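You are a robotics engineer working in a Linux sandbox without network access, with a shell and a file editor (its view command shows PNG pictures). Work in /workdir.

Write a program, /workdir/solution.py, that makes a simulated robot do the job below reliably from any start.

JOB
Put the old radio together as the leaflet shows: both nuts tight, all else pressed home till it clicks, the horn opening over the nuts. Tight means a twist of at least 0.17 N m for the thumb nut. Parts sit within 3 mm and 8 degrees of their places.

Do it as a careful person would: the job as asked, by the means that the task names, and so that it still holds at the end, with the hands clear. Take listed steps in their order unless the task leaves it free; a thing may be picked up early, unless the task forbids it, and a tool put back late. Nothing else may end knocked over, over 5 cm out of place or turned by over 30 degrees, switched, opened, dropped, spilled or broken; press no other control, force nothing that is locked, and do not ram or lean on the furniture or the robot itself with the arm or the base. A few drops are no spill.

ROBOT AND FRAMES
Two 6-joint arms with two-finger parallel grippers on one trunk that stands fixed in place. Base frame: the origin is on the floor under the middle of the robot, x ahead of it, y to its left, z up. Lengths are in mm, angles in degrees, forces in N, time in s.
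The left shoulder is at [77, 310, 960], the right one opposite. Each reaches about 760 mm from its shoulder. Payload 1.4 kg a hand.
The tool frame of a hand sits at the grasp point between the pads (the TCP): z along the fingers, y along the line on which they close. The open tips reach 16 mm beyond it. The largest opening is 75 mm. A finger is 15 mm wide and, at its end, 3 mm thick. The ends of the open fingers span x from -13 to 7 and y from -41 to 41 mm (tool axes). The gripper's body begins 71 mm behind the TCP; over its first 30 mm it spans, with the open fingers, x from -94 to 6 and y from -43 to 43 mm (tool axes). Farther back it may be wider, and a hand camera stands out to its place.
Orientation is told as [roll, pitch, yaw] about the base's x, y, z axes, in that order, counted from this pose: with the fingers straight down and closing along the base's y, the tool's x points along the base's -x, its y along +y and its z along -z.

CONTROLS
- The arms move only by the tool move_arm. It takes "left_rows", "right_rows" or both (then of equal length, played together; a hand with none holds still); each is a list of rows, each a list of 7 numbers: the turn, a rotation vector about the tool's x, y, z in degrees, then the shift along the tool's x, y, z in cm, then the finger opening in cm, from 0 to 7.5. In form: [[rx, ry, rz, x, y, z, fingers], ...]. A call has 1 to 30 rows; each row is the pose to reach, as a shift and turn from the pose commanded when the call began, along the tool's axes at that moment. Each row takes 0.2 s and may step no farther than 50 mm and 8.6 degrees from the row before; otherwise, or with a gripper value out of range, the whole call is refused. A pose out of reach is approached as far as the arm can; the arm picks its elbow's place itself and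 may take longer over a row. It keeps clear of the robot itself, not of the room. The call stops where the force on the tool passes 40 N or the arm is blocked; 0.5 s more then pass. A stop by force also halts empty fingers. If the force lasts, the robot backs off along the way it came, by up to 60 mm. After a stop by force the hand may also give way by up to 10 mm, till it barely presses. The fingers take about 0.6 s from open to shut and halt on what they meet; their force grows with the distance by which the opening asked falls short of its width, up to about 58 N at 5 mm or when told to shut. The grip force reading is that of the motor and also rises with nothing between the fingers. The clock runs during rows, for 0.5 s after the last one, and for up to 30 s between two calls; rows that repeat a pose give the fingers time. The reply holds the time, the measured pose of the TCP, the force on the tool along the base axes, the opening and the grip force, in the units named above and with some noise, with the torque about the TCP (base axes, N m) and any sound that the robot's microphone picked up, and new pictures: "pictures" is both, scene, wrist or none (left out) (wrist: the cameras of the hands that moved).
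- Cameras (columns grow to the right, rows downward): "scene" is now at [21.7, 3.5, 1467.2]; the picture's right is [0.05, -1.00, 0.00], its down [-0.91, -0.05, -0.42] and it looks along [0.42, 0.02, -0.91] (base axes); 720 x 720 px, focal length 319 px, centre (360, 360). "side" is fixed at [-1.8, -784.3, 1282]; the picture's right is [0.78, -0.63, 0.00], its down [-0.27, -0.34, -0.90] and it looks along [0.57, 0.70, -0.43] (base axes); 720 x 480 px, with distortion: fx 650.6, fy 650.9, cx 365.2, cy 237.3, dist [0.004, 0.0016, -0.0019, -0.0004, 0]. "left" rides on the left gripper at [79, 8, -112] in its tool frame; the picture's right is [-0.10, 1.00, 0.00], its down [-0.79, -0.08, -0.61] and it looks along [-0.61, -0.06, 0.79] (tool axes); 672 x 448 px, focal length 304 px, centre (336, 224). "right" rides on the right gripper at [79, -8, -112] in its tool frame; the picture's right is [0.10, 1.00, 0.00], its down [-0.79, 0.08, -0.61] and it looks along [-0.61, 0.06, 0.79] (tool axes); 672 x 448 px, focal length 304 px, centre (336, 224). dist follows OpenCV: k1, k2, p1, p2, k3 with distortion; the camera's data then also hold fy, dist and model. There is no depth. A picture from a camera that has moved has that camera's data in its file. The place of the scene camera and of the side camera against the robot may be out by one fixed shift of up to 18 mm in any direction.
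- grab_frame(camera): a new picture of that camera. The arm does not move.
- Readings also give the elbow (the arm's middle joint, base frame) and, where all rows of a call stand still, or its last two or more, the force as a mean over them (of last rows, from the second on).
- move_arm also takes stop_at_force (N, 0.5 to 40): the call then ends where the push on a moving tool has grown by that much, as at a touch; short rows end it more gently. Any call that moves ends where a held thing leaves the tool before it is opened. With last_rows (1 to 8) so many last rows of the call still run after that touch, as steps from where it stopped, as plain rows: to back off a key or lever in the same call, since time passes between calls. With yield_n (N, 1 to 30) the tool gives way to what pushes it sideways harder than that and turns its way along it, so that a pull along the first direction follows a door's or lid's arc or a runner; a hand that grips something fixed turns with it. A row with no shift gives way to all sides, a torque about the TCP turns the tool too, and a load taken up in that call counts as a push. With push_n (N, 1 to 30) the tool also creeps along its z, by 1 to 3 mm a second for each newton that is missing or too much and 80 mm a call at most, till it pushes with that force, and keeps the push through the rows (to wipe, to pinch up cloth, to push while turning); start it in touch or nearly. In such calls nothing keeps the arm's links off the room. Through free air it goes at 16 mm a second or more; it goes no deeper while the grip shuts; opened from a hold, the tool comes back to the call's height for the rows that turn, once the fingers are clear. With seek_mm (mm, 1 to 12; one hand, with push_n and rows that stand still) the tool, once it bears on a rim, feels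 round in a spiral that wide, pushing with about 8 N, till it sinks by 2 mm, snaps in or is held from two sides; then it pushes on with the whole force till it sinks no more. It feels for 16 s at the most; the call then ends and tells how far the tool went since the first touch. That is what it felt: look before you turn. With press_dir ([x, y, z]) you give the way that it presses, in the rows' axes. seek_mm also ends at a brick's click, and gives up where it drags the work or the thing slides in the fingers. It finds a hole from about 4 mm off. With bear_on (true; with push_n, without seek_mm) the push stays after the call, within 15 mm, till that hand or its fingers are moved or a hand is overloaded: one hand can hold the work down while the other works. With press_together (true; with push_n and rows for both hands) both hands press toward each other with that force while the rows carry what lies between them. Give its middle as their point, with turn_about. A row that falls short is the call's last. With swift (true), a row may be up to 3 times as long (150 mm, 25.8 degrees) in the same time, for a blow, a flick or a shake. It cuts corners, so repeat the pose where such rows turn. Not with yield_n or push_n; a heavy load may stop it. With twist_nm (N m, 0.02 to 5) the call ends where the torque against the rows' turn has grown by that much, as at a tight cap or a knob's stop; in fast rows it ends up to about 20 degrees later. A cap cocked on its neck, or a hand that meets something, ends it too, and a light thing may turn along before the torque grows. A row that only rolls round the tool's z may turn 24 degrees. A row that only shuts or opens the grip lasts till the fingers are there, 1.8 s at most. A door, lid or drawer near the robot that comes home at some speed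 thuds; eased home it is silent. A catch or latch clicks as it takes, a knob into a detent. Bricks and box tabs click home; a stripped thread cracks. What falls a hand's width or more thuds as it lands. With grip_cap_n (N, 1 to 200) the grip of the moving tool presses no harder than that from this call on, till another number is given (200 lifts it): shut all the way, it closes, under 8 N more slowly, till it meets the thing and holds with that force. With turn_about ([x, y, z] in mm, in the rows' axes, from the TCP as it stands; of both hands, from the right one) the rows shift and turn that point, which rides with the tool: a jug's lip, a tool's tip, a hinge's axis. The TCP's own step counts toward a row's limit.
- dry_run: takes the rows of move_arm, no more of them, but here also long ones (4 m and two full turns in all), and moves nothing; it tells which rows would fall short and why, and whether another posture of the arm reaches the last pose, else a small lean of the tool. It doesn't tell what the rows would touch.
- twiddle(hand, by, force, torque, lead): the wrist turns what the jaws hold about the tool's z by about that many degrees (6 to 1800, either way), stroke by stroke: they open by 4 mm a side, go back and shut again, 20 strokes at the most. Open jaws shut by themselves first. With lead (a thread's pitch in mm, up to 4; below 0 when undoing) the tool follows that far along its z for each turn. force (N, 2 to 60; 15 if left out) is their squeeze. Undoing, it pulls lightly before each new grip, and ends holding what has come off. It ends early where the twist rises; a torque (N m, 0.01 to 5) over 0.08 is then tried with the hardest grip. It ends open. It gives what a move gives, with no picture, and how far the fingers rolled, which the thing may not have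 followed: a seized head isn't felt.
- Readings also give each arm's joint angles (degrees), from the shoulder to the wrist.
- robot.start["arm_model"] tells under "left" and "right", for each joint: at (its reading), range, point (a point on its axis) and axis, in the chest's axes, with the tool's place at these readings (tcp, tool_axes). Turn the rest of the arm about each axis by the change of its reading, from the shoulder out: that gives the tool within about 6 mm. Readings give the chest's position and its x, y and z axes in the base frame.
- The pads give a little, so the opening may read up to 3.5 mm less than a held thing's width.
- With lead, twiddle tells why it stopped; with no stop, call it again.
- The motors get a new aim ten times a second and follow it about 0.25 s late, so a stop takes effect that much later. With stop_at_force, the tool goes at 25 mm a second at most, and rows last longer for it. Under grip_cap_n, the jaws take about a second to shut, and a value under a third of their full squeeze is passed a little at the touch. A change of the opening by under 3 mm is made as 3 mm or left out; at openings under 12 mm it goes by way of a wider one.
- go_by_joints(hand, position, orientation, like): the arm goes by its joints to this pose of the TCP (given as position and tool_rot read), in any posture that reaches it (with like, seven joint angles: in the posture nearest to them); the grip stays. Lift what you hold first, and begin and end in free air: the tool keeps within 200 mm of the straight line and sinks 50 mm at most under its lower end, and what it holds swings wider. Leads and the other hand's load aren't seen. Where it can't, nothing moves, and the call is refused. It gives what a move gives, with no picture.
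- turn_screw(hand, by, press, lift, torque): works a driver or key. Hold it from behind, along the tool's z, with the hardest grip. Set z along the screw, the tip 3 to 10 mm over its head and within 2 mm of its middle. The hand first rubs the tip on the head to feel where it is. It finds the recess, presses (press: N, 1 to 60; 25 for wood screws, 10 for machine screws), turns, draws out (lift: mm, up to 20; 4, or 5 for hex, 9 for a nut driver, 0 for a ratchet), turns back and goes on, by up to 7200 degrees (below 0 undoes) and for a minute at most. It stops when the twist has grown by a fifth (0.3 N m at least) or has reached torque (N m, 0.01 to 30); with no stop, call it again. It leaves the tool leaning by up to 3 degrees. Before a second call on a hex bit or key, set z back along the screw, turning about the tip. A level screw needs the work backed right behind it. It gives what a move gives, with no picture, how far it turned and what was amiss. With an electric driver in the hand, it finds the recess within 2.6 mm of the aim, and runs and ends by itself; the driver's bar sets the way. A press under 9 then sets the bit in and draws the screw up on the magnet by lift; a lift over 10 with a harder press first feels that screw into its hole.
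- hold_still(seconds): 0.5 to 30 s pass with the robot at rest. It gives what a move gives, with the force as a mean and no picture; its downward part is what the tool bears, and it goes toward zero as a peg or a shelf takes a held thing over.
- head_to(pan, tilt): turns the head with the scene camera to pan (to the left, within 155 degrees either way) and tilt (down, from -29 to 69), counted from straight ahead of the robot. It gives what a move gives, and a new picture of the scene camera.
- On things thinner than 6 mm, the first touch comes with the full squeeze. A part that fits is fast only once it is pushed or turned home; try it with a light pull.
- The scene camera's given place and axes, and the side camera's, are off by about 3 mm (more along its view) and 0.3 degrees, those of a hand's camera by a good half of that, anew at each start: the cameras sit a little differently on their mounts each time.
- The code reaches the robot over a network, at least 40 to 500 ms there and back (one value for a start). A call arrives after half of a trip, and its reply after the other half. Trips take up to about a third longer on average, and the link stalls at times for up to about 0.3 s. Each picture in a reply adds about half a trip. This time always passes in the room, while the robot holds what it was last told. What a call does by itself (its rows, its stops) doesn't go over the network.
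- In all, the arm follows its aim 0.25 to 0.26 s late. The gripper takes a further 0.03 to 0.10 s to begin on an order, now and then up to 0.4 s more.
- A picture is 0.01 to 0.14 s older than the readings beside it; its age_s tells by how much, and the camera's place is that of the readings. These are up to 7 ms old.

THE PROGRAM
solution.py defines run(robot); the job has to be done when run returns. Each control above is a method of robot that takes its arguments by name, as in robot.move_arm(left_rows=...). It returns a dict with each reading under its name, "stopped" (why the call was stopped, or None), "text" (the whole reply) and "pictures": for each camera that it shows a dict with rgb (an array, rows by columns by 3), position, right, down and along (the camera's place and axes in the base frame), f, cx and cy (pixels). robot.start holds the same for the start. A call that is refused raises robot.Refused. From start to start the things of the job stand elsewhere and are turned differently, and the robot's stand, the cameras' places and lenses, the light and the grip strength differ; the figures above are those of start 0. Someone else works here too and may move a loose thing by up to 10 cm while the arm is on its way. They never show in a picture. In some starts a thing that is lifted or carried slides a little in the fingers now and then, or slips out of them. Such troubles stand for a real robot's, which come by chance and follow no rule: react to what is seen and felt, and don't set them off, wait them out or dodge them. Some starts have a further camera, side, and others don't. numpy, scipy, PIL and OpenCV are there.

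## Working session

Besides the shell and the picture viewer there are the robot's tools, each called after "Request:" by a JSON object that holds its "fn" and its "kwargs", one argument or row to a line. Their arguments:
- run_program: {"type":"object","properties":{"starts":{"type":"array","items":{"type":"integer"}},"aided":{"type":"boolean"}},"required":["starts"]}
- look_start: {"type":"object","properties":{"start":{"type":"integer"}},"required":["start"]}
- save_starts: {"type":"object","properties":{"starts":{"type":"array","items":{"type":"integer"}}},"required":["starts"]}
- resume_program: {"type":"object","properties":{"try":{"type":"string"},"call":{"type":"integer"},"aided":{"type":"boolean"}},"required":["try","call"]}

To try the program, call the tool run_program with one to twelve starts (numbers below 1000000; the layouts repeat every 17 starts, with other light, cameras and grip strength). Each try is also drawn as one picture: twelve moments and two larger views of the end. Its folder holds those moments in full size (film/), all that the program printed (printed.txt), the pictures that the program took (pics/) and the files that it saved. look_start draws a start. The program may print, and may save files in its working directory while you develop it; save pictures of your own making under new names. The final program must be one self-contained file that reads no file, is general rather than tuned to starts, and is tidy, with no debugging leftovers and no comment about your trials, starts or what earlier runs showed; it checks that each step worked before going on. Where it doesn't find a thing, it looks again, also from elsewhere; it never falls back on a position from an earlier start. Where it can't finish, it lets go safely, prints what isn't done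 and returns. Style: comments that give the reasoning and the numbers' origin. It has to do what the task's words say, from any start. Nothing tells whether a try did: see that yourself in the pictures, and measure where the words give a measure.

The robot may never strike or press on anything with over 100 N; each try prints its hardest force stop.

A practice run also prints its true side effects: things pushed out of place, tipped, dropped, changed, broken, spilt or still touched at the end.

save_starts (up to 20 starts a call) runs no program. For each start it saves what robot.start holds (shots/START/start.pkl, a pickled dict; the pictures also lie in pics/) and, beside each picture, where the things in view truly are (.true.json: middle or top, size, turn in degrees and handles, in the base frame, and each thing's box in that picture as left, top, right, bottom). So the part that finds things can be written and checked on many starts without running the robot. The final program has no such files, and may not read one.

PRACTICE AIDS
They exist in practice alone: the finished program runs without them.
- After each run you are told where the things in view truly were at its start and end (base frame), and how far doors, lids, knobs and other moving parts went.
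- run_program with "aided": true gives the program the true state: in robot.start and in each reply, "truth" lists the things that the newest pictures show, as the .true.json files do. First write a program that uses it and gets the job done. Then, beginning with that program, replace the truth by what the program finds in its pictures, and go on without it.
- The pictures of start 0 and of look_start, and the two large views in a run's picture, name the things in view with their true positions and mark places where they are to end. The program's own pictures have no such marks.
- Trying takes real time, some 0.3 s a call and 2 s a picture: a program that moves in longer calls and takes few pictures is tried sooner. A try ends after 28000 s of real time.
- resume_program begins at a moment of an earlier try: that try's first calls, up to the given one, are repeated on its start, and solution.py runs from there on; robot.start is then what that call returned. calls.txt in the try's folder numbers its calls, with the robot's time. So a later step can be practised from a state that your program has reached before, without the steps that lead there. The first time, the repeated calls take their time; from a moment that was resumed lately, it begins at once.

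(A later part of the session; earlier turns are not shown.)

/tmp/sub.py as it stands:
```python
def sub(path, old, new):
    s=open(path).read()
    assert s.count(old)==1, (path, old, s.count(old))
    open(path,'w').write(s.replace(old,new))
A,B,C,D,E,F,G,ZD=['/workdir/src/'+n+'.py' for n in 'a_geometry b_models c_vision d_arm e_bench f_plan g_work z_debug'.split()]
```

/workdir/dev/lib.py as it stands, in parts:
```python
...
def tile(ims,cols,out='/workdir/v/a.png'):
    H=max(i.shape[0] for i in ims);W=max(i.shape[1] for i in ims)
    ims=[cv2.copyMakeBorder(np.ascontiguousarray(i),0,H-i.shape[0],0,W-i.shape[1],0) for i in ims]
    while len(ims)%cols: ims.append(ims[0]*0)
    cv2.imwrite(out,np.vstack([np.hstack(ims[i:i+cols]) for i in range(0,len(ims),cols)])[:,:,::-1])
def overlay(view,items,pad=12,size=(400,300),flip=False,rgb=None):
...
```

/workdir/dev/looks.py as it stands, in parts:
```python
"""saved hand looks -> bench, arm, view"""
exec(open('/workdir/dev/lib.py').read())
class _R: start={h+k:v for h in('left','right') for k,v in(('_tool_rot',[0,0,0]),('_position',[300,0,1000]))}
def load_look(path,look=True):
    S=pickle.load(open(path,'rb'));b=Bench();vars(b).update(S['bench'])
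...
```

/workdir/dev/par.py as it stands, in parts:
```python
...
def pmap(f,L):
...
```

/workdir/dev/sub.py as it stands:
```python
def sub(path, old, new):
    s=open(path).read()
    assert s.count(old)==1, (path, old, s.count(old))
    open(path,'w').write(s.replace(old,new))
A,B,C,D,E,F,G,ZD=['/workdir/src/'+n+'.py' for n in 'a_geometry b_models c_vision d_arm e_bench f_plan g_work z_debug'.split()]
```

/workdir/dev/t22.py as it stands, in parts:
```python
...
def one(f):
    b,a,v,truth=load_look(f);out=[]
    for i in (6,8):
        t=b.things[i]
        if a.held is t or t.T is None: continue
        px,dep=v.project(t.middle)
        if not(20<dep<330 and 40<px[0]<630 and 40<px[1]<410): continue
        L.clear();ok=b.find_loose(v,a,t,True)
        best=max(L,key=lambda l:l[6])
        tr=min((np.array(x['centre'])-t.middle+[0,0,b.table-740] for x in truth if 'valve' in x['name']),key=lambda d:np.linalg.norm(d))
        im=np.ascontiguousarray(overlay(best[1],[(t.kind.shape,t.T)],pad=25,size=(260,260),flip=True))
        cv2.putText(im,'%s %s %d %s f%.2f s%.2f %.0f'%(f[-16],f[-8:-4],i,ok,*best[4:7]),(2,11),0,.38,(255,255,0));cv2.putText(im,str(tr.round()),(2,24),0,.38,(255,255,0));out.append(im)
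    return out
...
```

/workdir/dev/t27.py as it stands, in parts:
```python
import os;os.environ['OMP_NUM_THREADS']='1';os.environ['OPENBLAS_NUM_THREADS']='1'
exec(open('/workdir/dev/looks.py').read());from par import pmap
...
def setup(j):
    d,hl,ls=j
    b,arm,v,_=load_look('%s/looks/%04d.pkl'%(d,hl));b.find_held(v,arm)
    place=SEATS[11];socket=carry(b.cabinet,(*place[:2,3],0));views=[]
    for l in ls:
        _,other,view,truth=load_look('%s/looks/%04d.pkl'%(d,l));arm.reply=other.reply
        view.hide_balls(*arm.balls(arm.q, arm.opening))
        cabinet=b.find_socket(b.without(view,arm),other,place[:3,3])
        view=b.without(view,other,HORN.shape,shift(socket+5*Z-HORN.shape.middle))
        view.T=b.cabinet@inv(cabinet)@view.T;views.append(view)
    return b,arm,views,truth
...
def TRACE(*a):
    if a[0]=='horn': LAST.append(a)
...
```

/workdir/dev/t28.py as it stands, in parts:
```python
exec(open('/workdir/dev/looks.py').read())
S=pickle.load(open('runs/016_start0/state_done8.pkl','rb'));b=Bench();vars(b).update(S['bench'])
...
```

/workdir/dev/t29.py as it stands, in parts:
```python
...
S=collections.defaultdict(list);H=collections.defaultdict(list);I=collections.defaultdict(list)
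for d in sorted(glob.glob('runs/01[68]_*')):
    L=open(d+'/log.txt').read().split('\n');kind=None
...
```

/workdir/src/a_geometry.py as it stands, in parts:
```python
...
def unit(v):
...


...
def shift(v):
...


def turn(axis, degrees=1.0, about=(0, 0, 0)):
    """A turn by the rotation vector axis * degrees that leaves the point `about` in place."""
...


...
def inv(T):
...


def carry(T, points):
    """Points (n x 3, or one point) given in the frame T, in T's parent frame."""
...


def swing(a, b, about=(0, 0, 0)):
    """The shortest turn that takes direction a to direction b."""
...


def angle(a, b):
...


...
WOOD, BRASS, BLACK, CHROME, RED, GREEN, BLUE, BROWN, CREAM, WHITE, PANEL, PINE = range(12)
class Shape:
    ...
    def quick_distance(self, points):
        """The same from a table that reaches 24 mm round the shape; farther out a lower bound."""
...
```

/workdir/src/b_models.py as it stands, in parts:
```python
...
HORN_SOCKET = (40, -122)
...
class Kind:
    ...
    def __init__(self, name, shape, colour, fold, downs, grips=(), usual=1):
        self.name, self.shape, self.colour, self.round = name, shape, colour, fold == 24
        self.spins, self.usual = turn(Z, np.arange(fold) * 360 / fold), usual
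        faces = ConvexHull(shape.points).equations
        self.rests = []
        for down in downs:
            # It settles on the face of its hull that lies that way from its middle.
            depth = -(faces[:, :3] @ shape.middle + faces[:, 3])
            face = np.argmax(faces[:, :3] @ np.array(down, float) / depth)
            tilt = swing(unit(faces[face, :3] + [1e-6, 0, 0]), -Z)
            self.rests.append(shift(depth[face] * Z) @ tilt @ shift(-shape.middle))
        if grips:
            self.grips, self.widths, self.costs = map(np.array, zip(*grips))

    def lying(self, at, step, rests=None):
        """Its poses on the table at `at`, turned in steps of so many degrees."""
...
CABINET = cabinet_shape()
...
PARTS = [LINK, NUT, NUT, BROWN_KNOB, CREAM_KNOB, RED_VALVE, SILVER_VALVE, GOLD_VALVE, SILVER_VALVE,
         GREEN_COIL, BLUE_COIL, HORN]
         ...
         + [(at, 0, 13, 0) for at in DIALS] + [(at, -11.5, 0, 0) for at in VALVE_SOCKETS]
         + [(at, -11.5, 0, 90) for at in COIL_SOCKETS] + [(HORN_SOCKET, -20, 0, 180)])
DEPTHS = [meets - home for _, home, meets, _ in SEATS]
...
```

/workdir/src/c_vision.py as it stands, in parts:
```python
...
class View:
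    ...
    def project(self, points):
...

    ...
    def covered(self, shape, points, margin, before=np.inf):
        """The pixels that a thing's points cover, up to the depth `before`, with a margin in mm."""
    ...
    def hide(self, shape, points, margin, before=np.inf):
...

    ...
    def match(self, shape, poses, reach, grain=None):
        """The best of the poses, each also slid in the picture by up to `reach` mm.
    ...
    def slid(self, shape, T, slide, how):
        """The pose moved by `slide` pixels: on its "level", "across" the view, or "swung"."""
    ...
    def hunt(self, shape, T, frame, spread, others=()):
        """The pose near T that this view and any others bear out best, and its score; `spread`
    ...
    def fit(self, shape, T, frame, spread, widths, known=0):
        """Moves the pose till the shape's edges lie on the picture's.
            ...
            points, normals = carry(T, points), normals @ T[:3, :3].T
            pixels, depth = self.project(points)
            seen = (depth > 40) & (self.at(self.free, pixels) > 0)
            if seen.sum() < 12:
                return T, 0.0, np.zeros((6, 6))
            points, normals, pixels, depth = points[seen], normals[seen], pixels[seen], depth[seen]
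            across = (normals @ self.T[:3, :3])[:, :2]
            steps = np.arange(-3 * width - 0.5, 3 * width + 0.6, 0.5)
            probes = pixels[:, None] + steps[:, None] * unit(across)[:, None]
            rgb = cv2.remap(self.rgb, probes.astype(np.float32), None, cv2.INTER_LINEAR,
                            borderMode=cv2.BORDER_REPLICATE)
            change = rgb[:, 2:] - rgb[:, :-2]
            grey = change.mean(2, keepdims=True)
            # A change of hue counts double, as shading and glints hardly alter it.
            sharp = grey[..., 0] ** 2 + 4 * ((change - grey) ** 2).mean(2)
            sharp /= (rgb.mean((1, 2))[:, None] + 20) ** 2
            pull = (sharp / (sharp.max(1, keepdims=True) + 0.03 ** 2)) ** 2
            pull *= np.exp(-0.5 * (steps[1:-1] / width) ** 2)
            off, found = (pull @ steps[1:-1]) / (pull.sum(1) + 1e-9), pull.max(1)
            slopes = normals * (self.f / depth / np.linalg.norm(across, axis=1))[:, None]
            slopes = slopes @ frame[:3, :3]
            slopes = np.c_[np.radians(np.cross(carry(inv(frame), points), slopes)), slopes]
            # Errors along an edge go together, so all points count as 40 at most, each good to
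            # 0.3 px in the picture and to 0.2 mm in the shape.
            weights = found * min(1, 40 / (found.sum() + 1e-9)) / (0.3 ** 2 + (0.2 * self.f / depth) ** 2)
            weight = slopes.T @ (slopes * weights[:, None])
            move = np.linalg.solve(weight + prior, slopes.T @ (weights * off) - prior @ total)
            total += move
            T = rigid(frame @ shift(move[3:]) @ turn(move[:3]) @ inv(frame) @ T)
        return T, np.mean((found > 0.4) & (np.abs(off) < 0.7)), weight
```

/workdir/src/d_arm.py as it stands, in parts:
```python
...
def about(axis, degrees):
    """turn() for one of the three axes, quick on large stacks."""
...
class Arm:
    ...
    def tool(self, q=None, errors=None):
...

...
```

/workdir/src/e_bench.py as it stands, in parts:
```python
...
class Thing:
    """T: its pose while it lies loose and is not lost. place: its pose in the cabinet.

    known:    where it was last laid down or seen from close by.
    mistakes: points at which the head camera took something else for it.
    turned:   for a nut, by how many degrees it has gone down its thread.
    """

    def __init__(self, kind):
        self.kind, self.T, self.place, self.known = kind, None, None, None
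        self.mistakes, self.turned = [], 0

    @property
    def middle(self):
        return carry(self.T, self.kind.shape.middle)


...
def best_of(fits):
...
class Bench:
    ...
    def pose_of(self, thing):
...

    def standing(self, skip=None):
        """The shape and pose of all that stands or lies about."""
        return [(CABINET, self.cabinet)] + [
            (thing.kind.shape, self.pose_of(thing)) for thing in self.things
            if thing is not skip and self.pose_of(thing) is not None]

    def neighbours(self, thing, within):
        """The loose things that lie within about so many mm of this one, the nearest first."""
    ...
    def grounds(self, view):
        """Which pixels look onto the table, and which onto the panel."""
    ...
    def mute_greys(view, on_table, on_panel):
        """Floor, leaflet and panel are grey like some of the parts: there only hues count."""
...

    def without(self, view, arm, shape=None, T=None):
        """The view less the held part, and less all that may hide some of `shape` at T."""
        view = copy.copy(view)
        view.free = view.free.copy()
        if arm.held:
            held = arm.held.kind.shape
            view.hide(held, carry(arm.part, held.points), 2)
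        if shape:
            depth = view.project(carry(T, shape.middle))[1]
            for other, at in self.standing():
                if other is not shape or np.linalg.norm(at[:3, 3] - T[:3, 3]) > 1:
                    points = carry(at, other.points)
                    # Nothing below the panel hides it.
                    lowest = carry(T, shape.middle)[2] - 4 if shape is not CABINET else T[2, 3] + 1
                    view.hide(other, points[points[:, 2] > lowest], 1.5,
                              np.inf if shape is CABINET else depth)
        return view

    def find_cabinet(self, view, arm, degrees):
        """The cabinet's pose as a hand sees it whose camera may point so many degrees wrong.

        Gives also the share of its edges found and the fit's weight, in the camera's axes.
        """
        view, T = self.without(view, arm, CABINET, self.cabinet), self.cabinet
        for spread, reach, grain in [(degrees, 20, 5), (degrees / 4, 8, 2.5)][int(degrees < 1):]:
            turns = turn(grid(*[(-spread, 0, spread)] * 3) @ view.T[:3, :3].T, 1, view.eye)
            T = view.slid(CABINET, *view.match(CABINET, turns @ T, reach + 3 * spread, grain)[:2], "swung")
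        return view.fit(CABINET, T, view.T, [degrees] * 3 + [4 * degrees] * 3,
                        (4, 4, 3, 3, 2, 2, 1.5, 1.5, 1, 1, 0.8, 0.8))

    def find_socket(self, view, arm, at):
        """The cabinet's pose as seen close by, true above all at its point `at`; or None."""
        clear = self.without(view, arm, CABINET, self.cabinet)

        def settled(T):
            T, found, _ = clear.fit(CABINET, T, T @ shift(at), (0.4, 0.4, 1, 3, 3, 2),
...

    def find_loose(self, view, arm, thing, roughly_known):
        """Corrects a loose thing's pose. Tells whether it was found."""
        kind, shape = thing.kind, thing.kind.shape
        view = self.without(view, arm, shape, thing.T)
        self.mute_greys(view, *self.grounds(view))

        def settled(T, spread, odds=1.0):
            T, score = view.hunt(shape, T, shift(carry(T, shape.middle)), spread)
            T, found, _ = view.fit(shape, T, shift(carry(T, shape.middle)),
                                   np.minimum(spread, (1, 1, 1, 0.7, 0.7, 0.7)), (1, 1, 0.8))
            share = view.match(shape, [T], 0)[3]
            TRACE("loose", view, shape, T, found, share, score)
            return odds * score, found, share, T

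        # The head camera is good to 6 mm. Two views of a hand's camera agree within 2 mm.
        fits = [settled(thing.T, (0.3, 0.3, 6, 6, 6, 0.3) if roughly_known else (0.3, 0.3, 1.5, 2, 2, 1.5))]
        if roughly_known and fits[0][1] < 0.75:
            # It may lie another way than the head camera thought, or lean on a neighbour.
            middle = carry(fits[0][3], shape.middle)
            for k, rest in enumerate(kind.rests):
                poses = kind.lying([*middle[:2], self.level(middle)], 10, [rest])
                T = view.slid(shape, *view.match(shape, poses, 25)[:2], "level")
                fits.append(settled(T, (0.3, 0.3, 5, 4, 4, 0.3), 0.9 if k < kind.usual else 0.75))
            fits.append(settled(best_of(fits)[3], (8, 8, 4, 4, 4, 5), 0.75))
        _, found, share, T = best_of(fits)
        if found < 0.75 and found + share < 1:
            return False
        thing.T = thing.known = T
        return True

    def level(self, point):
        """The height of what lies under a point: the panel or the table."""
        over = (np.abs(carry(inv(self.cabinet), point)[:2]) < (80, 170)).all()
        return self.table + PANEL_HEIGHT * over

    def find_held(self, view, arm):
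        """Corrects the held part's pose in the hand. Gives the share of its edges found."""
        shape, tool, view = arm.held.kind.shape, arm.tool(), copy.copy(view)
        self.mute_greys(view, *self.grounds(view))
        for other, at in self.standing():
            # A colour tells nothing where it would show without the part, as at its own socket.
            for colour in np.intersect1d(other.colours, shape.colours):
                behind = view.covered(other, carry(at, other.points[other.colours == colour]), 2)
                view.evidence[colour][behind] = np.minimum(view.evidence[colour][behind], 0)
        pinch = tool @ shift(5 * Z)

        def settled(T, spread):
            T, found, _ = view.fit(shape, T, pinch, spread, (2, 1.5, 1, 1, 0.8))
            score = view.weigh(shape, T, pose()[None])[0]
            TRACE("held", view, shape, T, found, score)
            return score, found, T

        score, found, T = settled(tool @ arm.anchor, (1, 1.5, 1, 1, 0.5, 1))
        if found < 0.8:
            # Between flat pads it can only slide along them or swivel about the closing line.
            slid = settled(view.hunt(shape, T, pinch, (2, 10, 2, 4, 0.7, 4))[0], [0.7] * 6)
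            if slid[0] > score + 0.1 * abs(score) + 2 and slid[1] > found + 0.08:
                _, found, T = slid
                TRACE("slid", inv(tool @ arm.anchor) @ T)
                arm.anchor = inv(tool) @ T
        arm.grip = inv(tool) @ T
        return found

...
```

View /workdir/v/a.png

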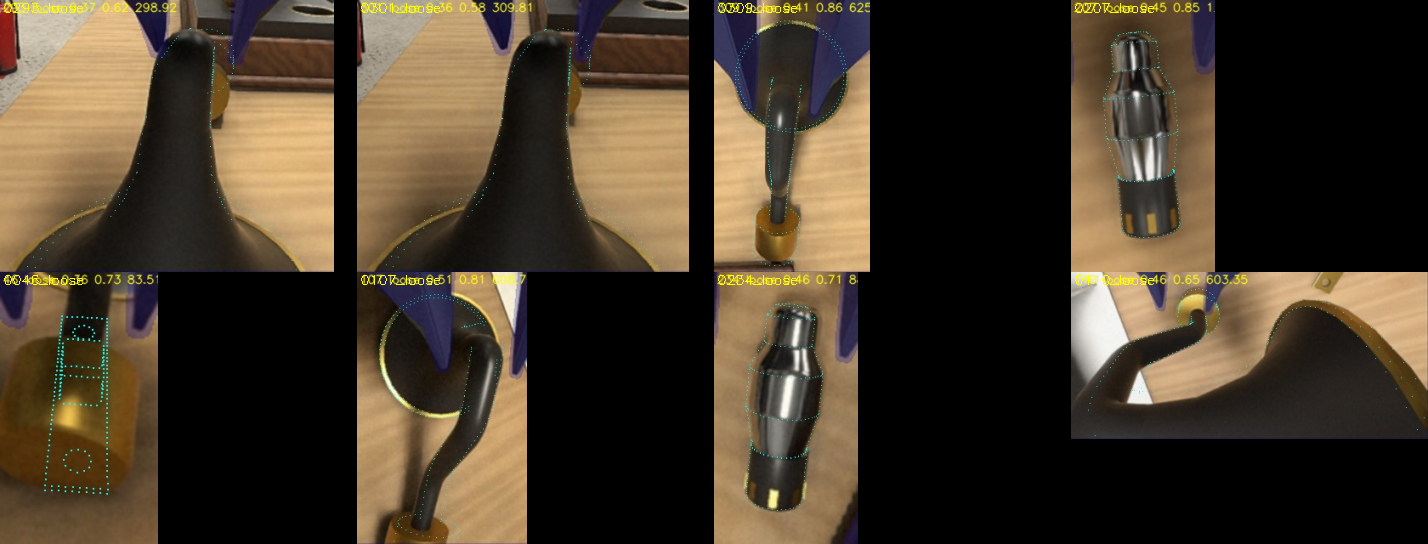

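```bash
cd /workdir && sed -n '/STEP 11/,$p' runs/018_start9/log.txt | grep -v 'look \|survey\|loose\| socket\| held\| horn #' | cut -c1-200 | sed -n 1,75p; grep -h 'STATE' runs/018_start9/log.txt
```

```text
 276.0 STEP 11 horn
 287.7 PLAN horn R grip 392 at [-28.2   0.  148.2] z [-0.64, -0.0, -0.77] cost 3.5 take 1.4 put 2.2 final
 290.2   take horn [-1.1 -1.2 -0.5] [ 0.2 -0.1 -0.1]
 291.5   at grip horn [ 0.8 -0.9 -0.4] [-0.2 -0.3 -0.1]
 292.5   gripped right gap 22.0 horn 22.50
 300.7   posts 130 7.93 [[24.471185669677652, 292.94907032894685, 171.37167261616412], [-154.11273297525042, 242.2358600143922, 182.99058682719772]] [1. 1.] [1.7 1.8]
 312.5   line up right gap 22.0 [8.3 4.  8.9] [ 0.9 -1.   1.4] [0. 0. 0.] [0. 0. 0.]
 322.3   line up right gap 22.0 [-2.8 -1.8  1.3] [ 0.5  0.1 -0.1] [0. 0. 0.] [0. 0. 0.]
 333.2   line up right gap 22.0 [ 3.7  0.2 -1. ] [-0.4 -0.2  0.1] [0. 0. 0.] [0. 0. 0.]
 343.5   line up right gap 22.0 [-1.  -1.4 -1.3] [-0.1 -0.2  0.2] [0. 0. 0.] [0. 0. 0.]
 343.5   lined up: tilt 41 eye [-99.8  -5.9 204.1] gap 22.0
 343.5 STATE lined11 call 131
 348.7     dip [0. 0.] -> [-0.8 -0.6 -7.2] turn [-0.1 -0.  -0.1] F [5.0, 2.2, 0.7] T [0.01, -0.01, 0.0] lag [-0.1 -0.   0.2 -0.4  0.4 -0.2] 
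 350.5     light [0. 0.] -> [ -1.4  -1.  -10.7] turn [-0.   0.1  0. ] F [1.4, 0.0, 0.8] T [-0.02, 0.07, -0.01] lag [0.  0.3 0.4 2.  0.4 0. ] 
 358.7   seen [-0.5  0.1 -8.7]
 361.7     push (6,) -> [4.7 0.2 5. ] turn [ 0.1 -0.9  0.2] F [-2.9, -0.5, 4.3] T [-0.05, -0.1, -0.01] lag [0.1 0.9 0.4 5.2 0.8 0.3] 
 363.4     push (11,) -> [1.  0.4 3.2] turn [ 0.  -0.4  0.3] F [0.9, -0.7, 10.3] T [-0.09, 0.07, 0.03] lag [0.  1.4 0.4 8.6 1.2 0.2] 
 365.1     push (16,) -> [-1.5  0.9  2.1] turn [-0.1  0.2  0.4] F [0.0, -0.8, 12.2] T [0.01, -0.22, -0.05] lag [-0.1  1.3  1.4 11.6  1.9  0.2] 
 366.8     push (21,) -> [-7.1  0.7 -0.8] turn [0.  0.8 0.4] F [3.2, 0.6, 13.6] T [0.11, -0.26, 0.02] lag [-0.   2.2  0.5 16.1  2.2 -0.1] 
 368.5     push (26,) -> [-11.3   0.8  -2.8] turn [0.2 1.7 0.4] F [5.6, 0.4, 21.3] T [-0.02, -0.06, -0.03] lag [ 0.1  2.2  1.3 19.6  2.6 -0.2] 
 370.7   call 142 STOPPED stopped in row 5 (right hand): the arm was blocked; the commanded pose is now the measured one
 374.0     push (0,) -> [4.  4.9 5. ] turn [ 0.9 -0.7  0.2] F [-2.8, -2.4, 4.4] T [0.08, -0.18, 0.01] lag [ 0.   0.2  0.4  0.3 -0.6 -0.3] 
 374.0   SETBACK it did not click
 383.8   slid [-16.9  -7.3  -1.4] [-2.7  6.6  0.7]
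 385.8   laid right gap 21.8 [13.1  5.  -3.8] [ 0.2 -0.7  0. ] [-0.2  0.2  0.5  0.2  0.1 -0. ]
 397.5 PLAN horn R grip 191 at [ 0.   0.2 46.8] z [-0.0, -0.77, -0.64] cost 4.1 take 0.9 put 3.2 final
 401.6   take horn [-5.  -7.   8.7] [-1.2  0.7 -1.1]
 403.1   at grip horn [-5.3  0.4  4.3] [-0.1 -1.5 -0.2]
 404.1   at grip horn [-5.3 -0.1  2.3] [-0.1 -1.5 -0.3]
 404.1   SETBACK the fingers met something
 416.6 PLAN horn R grip 392 at [-28.2   0.  148.2] z [-0.64, -0.0, -0.77] cost 6.5 take 2.9 put 2.2 final
 419.9   take horn [-2.2 -6.  -9.6] [ 0.4 -0.7  0.4]
 421.0   at grip horn [ 1.7 -0.1  0. ] [-0.3  0.4 -0.3]
 421.7   at grip horn [ 1.6 -0.3 -0. ] [-0.2  0.   0.1]
 422.4   gripped right gap 22.0 horn 22.50
 428.9   posts 132 8.44 [[-231.96553237877583, 201.3954211061774, 199.22538745083705], [22.001127718079374, 306.2290465863595, 199.3580768861924]] [1. 1.] [1.2 1.8]
 438.0   line up right gap 22.0 [ 5.4 -0.3  6.5] [ 0.4 -1.2  0.1] [0. 0. 0.] [0. 0. 0.]
 447.2   line up right gap 22.0 [ 2.  -1.6  1.6] [-0.8  0.2  1. ] [0. 0. 0.] [0. 0. 0.]
 455.5   line up right gap 22.0 [-2.6  0.3  3.1] [ 0.8  0.6 -1.2] [0. 0. 0.] [0. 0. 0.]
 465.4   line up right gap 21.8 [ 2.9 -1.5 -2.4] [-0.5 -0.3  0.5] [0. 0. 0.] [0. 0. 0.]
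 468.2   lined up: tilt 41 eye [-98.9  -9.2 207.3] gap 21.8
 468.2 STATE lined11 call 191
 471.6     dip [0. 0.] -> [-1.5 -0.6 -7.8] turn [-0.1  0.2 -0.1] F [5.5, 2.6, 0.1] T [-0.02, -0.06, -0.06] lag [-0.  -0.2  0.4 -0.6  0.3 -0.3] 
 473.7     light [0. 0.] -> [ -1.    0.4 -12.1] turn [ 0.2 -0.1 -0. ] F [6.5, 2.4, 4.6] T [-0.09, 0.16, 0.01] lag [ 0.   0.3  0.1  2.5  0.3 -0.1] 
 482.6   seen [-0.9 -0.4 -8.9]
 487.4     push (6,) -> [3.5 1.4 4.5] turn [ 0.3 -0.7  0.1] F [-4.4, -1.4, 5.7] T [-0.02, -0.1, -0.01] lag [0.  0.8 0.5 4.9 0.7 0.1] 
 493.5     push (11,) -> [-0.7  1.1  2.9] turn [ 0.3 -0.   0.2] F [-1.5, -0.2, 9.5] T [-0.05, -0.06, -0.01] lag [0.1 1.2 0.7 8.  1.2 0.1] 
 495.8     push (16,) -> [-3.6  1.6  1.6] turn [0.1 0.7 0.3] F [0.4, -0.8, 14.6] T [-0.04, -0.18, 0.02] lag [-0.   1.   1.9 11.   1.9  0.1] 
 498.3     push (21,) -> [-8.6  0.6 -1.6] turn [0.1 1.5 0.4] F [2.9, 0.2, 18.0] T [0.01, -0.12, -0.04] lag [ 0.1  1.4  1.9 14.9  2.3  0. ] 
 501.1     push (26,) -> [-14.    0.3  -2.8] turn [0.1 2.2 0.5] F [8.1, 1.4, 22.2] T [-0.09, -0.06, -0.08] lag [ 0.2  2.   1.7 19.1  2.8 -0. ] 
 504.1   call 202 STOPPED stopped in row 5 (right hand): the arm was blocked; the commanded pose is now the measured one
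 508.8     push (0,) -> [1.8 3.8 4.1] turn [ 0.8 -0.4  0.1] F [-2.3, -1.3, 5.3] T [0.02, -0.08, -0.01] lag [ 0.   0.3  0.3 -0.  -0.6 -0.3] 
 508.8   SETBACK it did not click
 525.6   slid [-22.7 -13.   -0. ] [-4.8  8.9  0.5]
 530.3   laid right gap 21.8 [17.6  2.2 -6.8] [ 0.  -0.9 -0.1] [-0.1  0.2  0.5  0.4 -0.2  0. ]
 555.0 PLAN horn R grip 264 at [-16.3   0.6 150.4] z [-0.5, -0.75, -0.43] cost 9.2 take 5.6 put 3.5 final
 563.1   take horn [ 0.9 -0.4 -2.9] [ 0.1  0.4 -0.2]
 565.3   at grip horn [ 0.8 -1.2 -1.9] [ 0.5 -0.2  0.4]
 567.1   at grip horn [-0.  -0.1  0.4] [ 0.2  0.1 -0.1]
 568.8   gripped right gap 27.8 horn 26.00
 572.6   slid [-6.   7.2 -1. ] [3.7 1.3 5.8]
 578.8   posts 254 6.86 [[-89.33462856349774, 274.72604965144575, 199.26382118939273], [-268.9360017907336, 115.21067831603443, 216.06505535956978]] [1. 1.] [2. 2.]
 590.8   line up right gap 27.3 [-2.7  8.8  8.6] [2.5 0.2 5.6] [0. 0. 0.] [0. 0. 0.]
 603.1   line up right gap 27.3 [-2.4  1.2  0.2] [ 2.3  0.5 -0.3] [0. 0. 0.] [0. 0. 0.]
 614.2   line up right gap 27.3 [ 0.9 -1.9  0.5] [-1.2 -0.4 -0.3] [0. 0. 0.] [0. 0. 0.]
 614.2   lined up: tilt 67 eye [-113.4  -49.1  195.5] gap 27.3
 614.2 STATE lined11 call 237
 620.0     dip [0. 0.] -> [-1.3  1.  -7. ] turn [ 0.5 -0.2  0.2] F [1.2, 0.4, -0.2] T [0.09, 0.02, -0.04] lag [ 0.   0.5 -0.5  0.7 -0.3 -0.6] 
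 622.1     light [0. 0.] -> [-2.6  3.2 -9.9] turn [ 0.6  0.1 -0.1] F [3.2, -0.6, 4.1] T [0.0, 0.08, 0.08] lag [ 0.   0.5 -0.4  2.6 -1.3 -1.3] 
 630.2   seen [-0.  -1.6 -8.8]
 633.5     push (6,) -> [0.  2.5 6.9] turn [ 1.1  0.2 -0.5] F [-0.6, -2.5, 10.1] T [-0.25, 0.33, 0.01] lag [ 0.2  1.   0.1  4.5 -2.4 -2.7] 
 635.3     push (11,) -> [-0.9  1.4  5.2] turn [ 1.1  0.6 -0.7] F [-1.4, -1.7, 12.8] T [-0.2, 0.22, -0.07] lag [ 0.4  1.2  0.5  7.4 -3.9 -3.7] 
 637.3     push (16,) -> [-2.3  0.9  2.4] turn [ 1.   1.1 -0.9] F [1.1, -3.0, 17.1] T [0.18, 0.11, 0.14] lag [ 0.4  1.3  0.7 10.7 -5.2 -4.5] snap
 641.4     push (0,) -> [2.  2.8 8.3] turn [ 1.6  0.2 -0.7] F [-4.6, -2.9, 2.6] T [-0.21, 0.19, -0.17] lag [ 0.4  0.3  0.2  0.8 -0.6 -2.2] snap
 645.2    seated #190 0.15 [ 586.9 -134.4  791. ] z [0.01, 0.02, 1.0]
 113.0 STATE ready call 32
 155.5 STATE lined9 call 47
 180.8 STATE done9 call 58
 250.1 STATE lined10 call 89
 276.0 STATE done10 call 101
 343.5 STATE lined11 call 131
 468.2 STATE lined11 call 191
 614.2 STATE lined11 call 237
 645.2 STATE done11 call 250
```

```bash
cd /workdir && cp -r src src_018 && python - <<'EOF'
exec(open('/workdir/dev/sub.py').read())
# ---- models
sub(B,"[(HORN_SOCKET, -20, 0, 180)]","[(HORN_SOCKET, -11.5, 0, 180)]")
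sub(B,'''        faces = ConvexHull(shape.points).equations
        self.rests = []
''','''        # The share of its edges that a true fit finds at the least; chrome has few of its own.
        self.least = 0.38 if colour == CHROME else 0.5
        # Against a neighbour it may lean any way: 36 directions are at most 20 degrees from any.
        up = np.linspace(-0.97, 0.97, 7 if self.round else 36)
        ways = carry(turn(Z, 137.5 * np.arange(len(up))) @ turn(Y, np.degrees(np.arccos(up))), Z)
        leans = [swing(way, -Z) @ shift(-shape.middle) for way in ways]
        self.leans = [shift(-carry(T, shape.points)[:, 2].min() * Z) @ T for T in leans]
        faces = ConvexHull(shape.points).equations
        self.rests = []
''')
# ---- vision
sub(C,'''            probes = pixels[:, None] + steps[:, None] * unit(across)[:, None]
''','''            # Nearer than the fingertips, the shape's own errors outgrow a pixel.
            coarse = np.maximum(140 / depth, 1)
            probes = pixels[:, None] + steps[:, None] * (unit(across) * coarse[:, None])[:, None]
''')
sub(C,"slopes.T @ (weights * off) - prior @ total)","slopes.T @ (weights * off * coarse) - prior @ total)")
sub(C,"        return T, np.mean((found > 0.4) & (np.abs(off) < 0.7)), weight",
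"        # A few points of edge fit anywhere.\n        return T, np.sum((found > 0.4) & (np.abs(off) < 0.7)) / max(len(off), 30), weight")
# ---- bench
s=open(E).read()
a=s.index("    def without(self, view, arm");b=s.index("    def find_cabinet")
s=s[:a]+'''    def without(self, view, arm, shape=None, T=None):
        """The view less what the arm holds, and less all that may hide some of `shape` at T."""
        view = copy.copy(view)
        view.free = view.free.copy()
        if arm.held and arm.held.kind.shape is not shape:
            held = arm.held.kind.shape
            view.hide(held, carry(arm.part, held.points), 2)
        if shape:
            middle, points = carry(T, shape.middle), carry(T, shape.points)
            # What is lower than this hides too little of it to matter.
            lowest, depth = min(middle[2] - 4, points[:, 2].min() + 12), view.project(middle)[1]
            if shape is CABINET:
                lowest, depth = T[2, 3] + 1, np.inf
            elif self.level(middle) > self.table:
                # What is in its socket does not show.
                view.hide(shape, points[points[:, 2] < self.cabinet[2, 3] - 3], 0)
            for other, at in self.standing():
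                if other is not shape or np.linalg.norm(at[:3, 3] - T[:3, 3]) > 1:
                    points = carry(at, other.points)
                    view.hide(other, points[points[:, 2] > lowest], 1.5, depth)
        return view

    def only_for(self, view, arm, thing, T):
        """The view with just those pixels and colours left that tell of a thing near T."""
        shape = thing.kind.shape
        view = self.without(view, arm, shape, T)
        self.mute_greys(view, *self.grounds(view))
        for other, at in self.standing(thing, sure=True):
            # A colour tells nothing where it would show without the thing, as at its own socket.
            for colour in np.intersect1d(other.colours, shape.colours):
                behind = view.covered(other, carry(at, other.points[other.colours == colour]), 2)
                view.evidence[colour][behind] = np.minimum(view.evidence[colour][behind], 0)
        return view

'''+s[b:]
a=s.index("    def find_loose(");b=s.index("    def level(")
s=s[:a]+'''    def find_loose(self, view, arm, thing, thorough):
        """Finds how a thing lies that is known to some 20 mm. Tells whether it was found.

        Unless `thorough`, the pose that it was thought to have is good enough if it fits well.
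        """
        kind, shape, view = thing.kind, thing.kind.shape, self.only_for(view, arm, thing, thing.T)

        def settled(T, spread, odds=1.0):
            T, score = view.hunt(shape, T, shift(carry(T, shape.middle)), spread)
            T, found, _ = view.fit(shape, T, shift(carry(T, shape.middle)),
                                   np.minimum(spread, (1, 1, 1, 0.7, 0.7, 0.7)), (1, 1, 0.8))
            TRACE("loose", view, shape, T, found, score, odds * self.odds(thing, T))
            return max(score, 0) * (0.3 + found) * odds * self.odds(thing, T), found, T

        def guesses(rests, step, count):
            """The poses on these rests whose colours match best, each from another side."""
            middle, matches = carry(best_of(fits)[2], shape.middle), []
            for k, rest in enumerate(rests):
                poses = kind.lying([*middle[:2], self.level(middle)], step, [rest])
                for some in np.array_split(poses, len(poses) * step // 61 + 1):
                    T, slide, score, _ = view.match(shape, some, 25)
                    T = view.slid(shape, T, slide, "level")
                    matches.append((score * self.odds(thing, T), k, T))
            return sorted(matches, key=lambda match: -match[0])[:count]

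        # The head camera is good to 6 mm.
        fits = [settled(thing.T, (0.3, 0.3, 6, 6, 6, 0.3))]
        if thorough or fits[0][1] < 0.75:
            for k, rest in enumerate(kind.rests):
                odds = 1 if thing.lost is not None else 0.9 if k < kind.usual else 0.75
                fits += [settled(T, (0.3, 0.3, 5, 4, 4, 0.3), odds) for _, _, T in guesses([rest], 10, 2)]
            # It may lie with an end on a neighbour.
            fits.append(settled(best_of(fits)[2], (8, 8, 4, 4, 4, 5), 0.8))
        if thorough and best_of(fits)[1] < kind.least + 0.15:
            for _, _, T in guesses(kind.leans, 20, 5):
                fits.append(settled(settled(T, (12, 12, 10, 5, 5, 6))[2], (4, 4, 4, 2, 2, 4), 0.7))
        score, found, T = best_of(fits)
        if found < kind.least or score == 0:
            return False
        thing.T = thing.known = T
        return True

    def odds(self, thing, T):
        """How likely a pose is by the room that it would share with what is known to be there."""
        odds = 1.0
        for other, at in self.standing(thing, sure=True):
            depth = -other.quick_distance(carry(inv(at) @ T, thing.kind.shape.sparse)).min()
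            odds *= np.interp(depth, (4, 8), (1, 0 if other is CABINET else 0.5))
        return odds

    def confirm(self, view, arm, thing):
        """Corrects the pose of a thing that has been seen from close by. Tells whether it fits."""
        shape, view = thing.kind.shape, self.only_for(view, arm, thing, thing.T)
        frame, fits = shift(thing.middle), []
        # Two views of a hand's camera agree within 2 mm, but a lean hardly shows from above.
        for spread in (None, (0.3, 0.3, 1.5, 2, 2, 1.5), (4, 4, 3, 3, 3, 3)):
            if fits and best_of(fits)[1] > 0.8:
                break
            T = view.hunt(shape, thing.T, frame, spread)[0] if spread else thing.T
            T, found, _ = view.fit(shape, T, frame, (0.5, 0.5, 1, 1.5, 1.5, 1.5),
                                   (1, 1, 0.8) if spread else (3, 3, 2, 2, 1.5, 1, 1, 0.8))
            TRACE("loose", view, shape, T, found)
            fits.append((found - 0.03 * len(fits) ** 2, found, T))
        _, found, T = best_of(fits)
        if found > thing.kind.least:
            thing.T = thing.known = T
        return found > thing.kind.least

'''+s[b:]
a=s.index("        shape, tool, view = arm.held.kind.shape");b=s.index("        pinch = tool @ shift(5 * Z)")
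s=s[:a]+'''        shape, tool = arm.held.kind.shape, arm.tool()
        view = self.only_for(view, arm, arm.held, arm.part)
'''+s[b:]
open(E,'w').write(s)
sub(E,'''    def standing(self, skip=None):
        """The shape and pose of all that stands or lies about."""
        return [(CABINET, self.cabinet)] + [
            (thing.kind.shape, self.pose_of(thing)) for thing in self.things
            if thing is not skip and self.pose_of(thing) is not None]
''','''    def standing(self, skip=None, sure=False):
        """The shape and pose of all that is about, or only of what was seen from close by."""
        return [(CABINET, self.cabinet)] + [
            (thing.kind.shape, self.pose_of(thing)) for thing in self.things
            if thing is not skip and self.pose_of(thing) is not None
            and (not sure or thing.place is not None or thing.T is thing.known)]
''')
sub(E,'''    turned:   for a nut''','''    lost:     where it fell from the fingers, till it is taken again.
    turned:   for a nut''')
sub(E,"self.kind, self.T, self.place, self.known = kind, None, None, None","self.kind = kind\n        self.T = self.place = self.known = self.lost = None")
EOF
cat > dev/t30.py <<'EOF'
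"""re-runs confirm / find_loose on saved looks"""
import os;os.environ['OMP_NUM_THREADS']='1';os.environ['OPENBLAS_NUM_THREADS']='1'
exec(open('/workdir/dev/looks.py').read());from par import pmap
import re
mode=sys.argv[1];jobs=[]
for d in sorted(glob.glob('runs/01[68]_*')):
    L=open(d+'/log.txt').read().split('\n');step=None
    for i,l in enumerate(L):
        w=l.split()
        if len(w)>2 and w[1]=='STEP': step=int(w[2])
        if len(w)>2 and w[1]=='look' and ' loose ' in L[i+1]:
            p=[x for x in L[:i] if 'STOPPED' not in x][-1].split()
            if p[1]=='PLAN' and mode=='confirm': jobs.append((d,' '.join(p[2:p.index('grip')-1]),step,int(w[2]),L[i+1].split()[3]))
            if p[1]!='PLAN' and mode=='loose': jobs.append((d,PARTS[step].name,step,int(w[2]),''))
def one(j):
    d,name,step,look,f0=j
    b,a,v,truth=load_look('%s/looks/%04d.pkl'%(d,look))
    ts=[t for t in b.things if t.kind.name==name and t.T is not None]
    if not ts: return
    t=min(ts,key=lambda t:np.linalg.norm(t.middle-carry(a.tool(),55*Z))) if mode=='confirm' else b.things[step]
    if t.T is None: return
    R=[];globals()['TRACE']=lambda *x:R.append(x)
    T0=t.T;t0=time.time()
    if mode=='confirm':
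        ok=b.confirm(v,a,t);txt=' '.join('%.2f'%r[4] for r in R)
    else:
        for o in b.neighbours(t,45): b.find_loose(v,a,o,False)
        R.clear();ok=b.find_loose(v,a,t,True);txt='n%d '%len(R)+' '.join('%s%.2f/%d'%('*'*(r[3] is t.T),r[4],r[5]*r[6]) for r in R if r[3] is t.T or r is R[0])
    m=t.middle;tr=[x for x in truth or [] if name.split()[-1] in x['name']]
    tr=min(tr,key=lambda x:np.linalg.norm(x['centre']-m)) if tr else None
    im=overlay(R[0][1],[(t.kind.shape,t.T)],size=(230,180),flip=True).copy();cv2.putText(im,'%s %d %s'%(d[5:8]+d[14:],look,ok),(2,12),0,.45,(255,255,0))
    return '%s %4d %-12s %s %s | %s | move %s %4.1f deg z %s | %s %.1fs'%(d[5:8]+d[14:],look,name,f0,'ok' if ok else 'NO',txt,m-carry(T0,t.kind.shape.middle),angle(t.T[:3,2],T0[:3,2]),np.round(t.T[2,2],2),(m-tr['centre'],tr['tilt']) if tr else '',time.time()-t0),im,(not ok or angle(t.T[:3,2],T0[:3,2])>(2.5 if mode=='confirm' else 8) or (mode=='confirm' and np.linalg.norm(m-carry(T0,t.kind.shape.middle))>6))
np.set_printoptions(precision=1)
R=[r for r in pmap(one,jobs) if r]
print(len(R))
for r in R:
    if r[2] or len(sys.argv)>2: print(r[0])
tile([r[1] for r in R if r[2]][:36],6)
EOF
time python dev/t30.py confirm
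```

```text
106
0160   61 thumb nut    0.00 NO | 0.00 0.00 0.00 | move [0. 0. 0.]  0.0 deg z 1.0 | (array([ 30.3, -93.6,   9.7]), 0) 0.3s
0160 1131 horn         0.37 NO | 0.48 0.36 0.59 | move [0. 0. 0.]  0.0 deg z 0.01 | (array([  1.8, -17.2,   8.2]), 77) 0.5s
0160 1138 horn         0.36 NO | 0.33 0.39 0.49 | move [0. 0. 0.]  0.0 deg z 0.03 | (array([  1.2, -14.6,   8.5]), 77) 0.4s
0160 1145 horn         0.41 ok | 0.37 0.41 0.78 | move [-0.4  9.8 -3.4] 12.1 deg z 0.24 | (array([-0. , -3.8,  5. ]), 77) 0.4s
0163  454 gold valve   0.84 ok | 0.46 0.83 | move [4.1 4.3 3.3]  1.0 deg z 0.08 | (array([-9.3,  6.7,  6.4]), 85) 0.2s
0165  925 silver valve 0.59 ok | 0.50 0.61 0.64 | move [ 6.2  0.9 -6. ]  0.1 deg z 0.09 | (array([-1.3, -2.3, -1.1]), 85) 0.4s
0168   63 link         0.36 NO | 0.34 0.29 0.35 | move [0. 0. 0.]  0.0 deg z 1.0 | (array([  -4.6, -304.9,  -49. ]), 97) 0.3s
0168  103 horn         0.51 ok | 0.49 0.53 0.88 | move [-3.6  2.2 -3.1]  9.1 deg z 0.2 | (array([-1.9,  1.3,  9.5]), 77) 0.6s
0168  645 silver valve 0.46 ok | 0.56 0.55 0.56 | move [ 2.  -0.4 -3.8]  2.5 deg z 0.09 | (array([-4.8,  0.5,  7.9]), 85) 0.4s
0180   52 green coil   0.92 ok | 0.92 | move [ 0.8 -5.8 -1.4]  1.2 deg z -0.01 | (array([ 5.9, -4.7,  5.9]), 91) 0.3s
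01811   38 green coil   0.29 ok | 0.26 0.30 0.68 | move [ 3.8 -2.7  5.8]  4.8 deg z 0.06 | (array([ 21.1, -11.3,   7.5]), 79) 0.4s
01811  132 green coil   0.39 ok | 0.35 0.38 0.70 | move [4.7 0.8 2. ]  3.1 deg z 0.21 | (array([7.3, 5.5, 8.6]), 78) 0.6s
01811  203 horn         0.76 ok | 0.40 0.74 0.70 | move [0.  2.1 7.1]  0.6 deg z 1.0 | (array([ 0. ,  1.9, 14.6]), 0) 0.5s
01815   82 blue coil    0.03 NO | 0.04 0.04 0.06 | move [0. 0. 0.]  0.0 deg z -0.03 | (array([ 43.8, -45. ,   4.1]), 91) 0.4s
0189  166 horn         0.75 ok | 0.24 0.84 | move [-5.1 -3.1  8.8]  1.5 deg z 1.0 | (array([8.2, 1.6, 9.4]), 0) 0.3s
real	0m42.748s
user	1m6.652s
sys	0m2.768s
```

View /workdir/v/a.png

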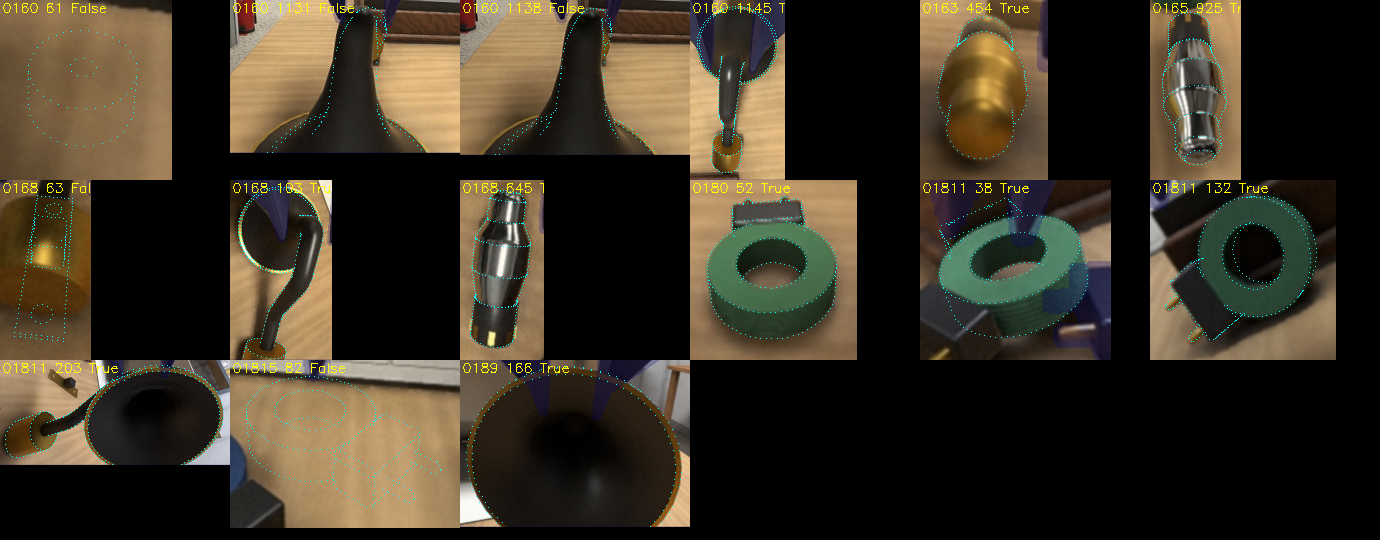

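```bash
cd /workdir && time python dev/t30.py loose
```

```text
122
0160   59 thumb nut     NO | n16 0.11/-22 | move [0. 0. 0.]  0.0 deg z 1.0 | (array([2.3, 1.5, 9.3]), 0) 1.9s
0160  946 silver valve  ok | n5 *0.54/126 | move [ 2.4  1.7 -0.8]  8.2 deg z 0.1 | (array([ 4.3, -1. ,  7.2]), 85) 0.8s
0160 1129 horn          ok | n12 0.40/645 *0.80/725 | move [ 3.6  9.7 -0.9] 14.7 deg z 0.25 | (array([ 2.6, -6.3,  7.7]), 77) 2.1s
0160 1136 horn          ok | n12 0.37/681 *0.76/724 | move [ 0.6 12.9  0.2] 13.6 deg z 0.24 | (array([ 2.4, -4.4,  8.4]), 77) 2.1s
0160 1143 horn          ok | n12 0.40/848 *0.75/826 | move [ 1.2 13.4 -1. ] 13.9 deg z 0.27 | (array([ 2.3, -1.2,  7.5]), 77) 1.9s
0160 1184 horn          NO | n22 0.09/-439 | move [0. 0. 0.]  0.0 deg z 1.0 | (array([744.1, 744.4, 826.9]), 86) 4.6s
0163   36 link          ok | n18 0.96/1 *0.62/16 | move [-5.3  3.2 -8.9] 87.5 deg z 0.04 | (array([-12.1,   2.5,  -4.5]), 0) 2.5s
0163  194 thumb nut     NO | n6 0.88/-17 | move [0. 0. 0.]  0.0 deg z 1.0 | (array([-6.6, -1.4,  5.1]), 0) 0.6s
0163  204 thumb nut     NO | n6 0.87/-20 | move [0. 0. 0.]  0.0 deg z 1.0 | (array([-12.9,   1.7,   4.2]), 0) 0.5s
0163  678 horn          ok | n12 0.26/169 *0.68/437 | move [ 18.4 -18.8 -26. ]  8.2 deg z 0.11 | (array([-6.9,  0.8, -0.6]), 84) 2.3s
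0165  188 thumb nut     NO | n6 1.00/-14 | move [0. 0. 0.]  0.0 deg z 1.0 | (array([-3.9, -4.8,  6.9]), 0) 0.6s
0168   50 link          NO | n18 0.00/0 | move [0. 0. 0.]  0.0 deg z -0.13 | (array([  24.5, -157. ,  -50.1]), 97) 4.1s
0168   70 link          NO | n18 0.00/0 | move [0. 0. 0.]  0.0 deg z -0.13 | (array([  25.2, -161.4,  -50.1]), 97) 4.0s
0168   74 link          ok | n18 0.00/2 *0.71/20 | move [ 4.  32.7  5.5] 112.6 deg z -0.38 | (array([   3.3, -265.4,  -39.9]), 97) 4.1s
0168   78 link          NO | n18 0.00/-1 | move [0. 0. 0.]  0.0 deg z 1.0 | (array([ 107.7, -182.5,  -49.2]), 97) 4.6s
0168   82 link          NO | n18 0.00/-22 | move [0. 0. 0.]  0.0 deg z 1.0 | (array([  10.9, -330.6,  -49.2]), 97) 4.3s
0168  101 link          ok | n8 0.20/-2 *0.77/13 | move [-32.   12.6  -1.1] 107.2 deg z -0.3 | (array([  56.7, -146.3,  -50.4]), 97) 2.8s
0168  115 link          ok | n18 0.00/-49 *0.65/13 | move [-9.1 73.7 29.4] 109.8 deg z -0.1 | (array([  92.7, -120.3,  -25.9]), 97) 2.1s
0168  126 link          NO | n18 0.00/0 | move [0. 0. 0.]  0.0 deg z -0.13 | (array([-26.2, -82. , -50.1]), 97) 2.8s
0168  147 link          NO | n18 0.28/-5 | move [0. 0. 0.]  0.0 deg z -0.13 | (array([ -18.3, -361.7,  -50.1]), 97) 4.7s
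0168  185 thumb nut     NO | n6 1.00/-4 | move [0. 0. 0.]  0.0 deg z 1.0 | (array([-0.7,  1.2, 14.5]), 0) 1.4s
0168  503 thumb nut     NO | n6 1.00/-20 | move [0. 0. 0.]  0.0 deg z 1.0 | (array([-5.1, -3.7, 14.4]), 0) 0.6s
0168  933 horn          NO | n22 0.01/-506 | move [0. 0. 0.]  0.0 deg z 1.0 | (array([126.4, 734.4, 828.9]), 86) 4.6s
01811   36 green coil    ok | n6 0.72/0 *0.87/272 | move [-21.2  16.    3.8] 122.3 deg z 0.16 | (array([3.3, 6.9, 4.3]), 79) 1.3s
01811   69 green coil    NO | n16 0.32/0 | move [0. 0. 0.]  0.0 deg z -0.02 | (array([ 22.6, -13.7,  -7.4]), 78) 3.5s
01811   82 green coil    NO | n16 0.32/0 | move [0. 0. 0.]  0.0 deg z -0.02 | (array([13.8,  9.5, -7.6]), 78) 3.9s
01811   96 green coil    NO | n16 0.29/0 | move [0. 0. 0.]  0.0 deg z -0.02 | (array([13.1,  9.2, -8. ]), 78) 3.5s
01811  110 green coil    NO | n16 0.27/0 | move [0. 0. 0.]  0.0 deg z -0.02 | (array([13.6,  7.9, -8. ]), 78) 3.3s
01811  124 green coil    NO | n16 0.40/0 | move [0. 0. 0.]  0.0 deg z -0.02 | (array([12.9,  8.6, -7.9]), 78) 3.9s
01811  129 green coil    NO | n16 0.34/0 | move [0. 0. 0.]  0.0 deg z -0.02 | (array([ 22.3, -13.7,  -7.4]), 78) 3.5s
real	2m16.249s
user	4m8.512s
sys	0m3.501s
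```

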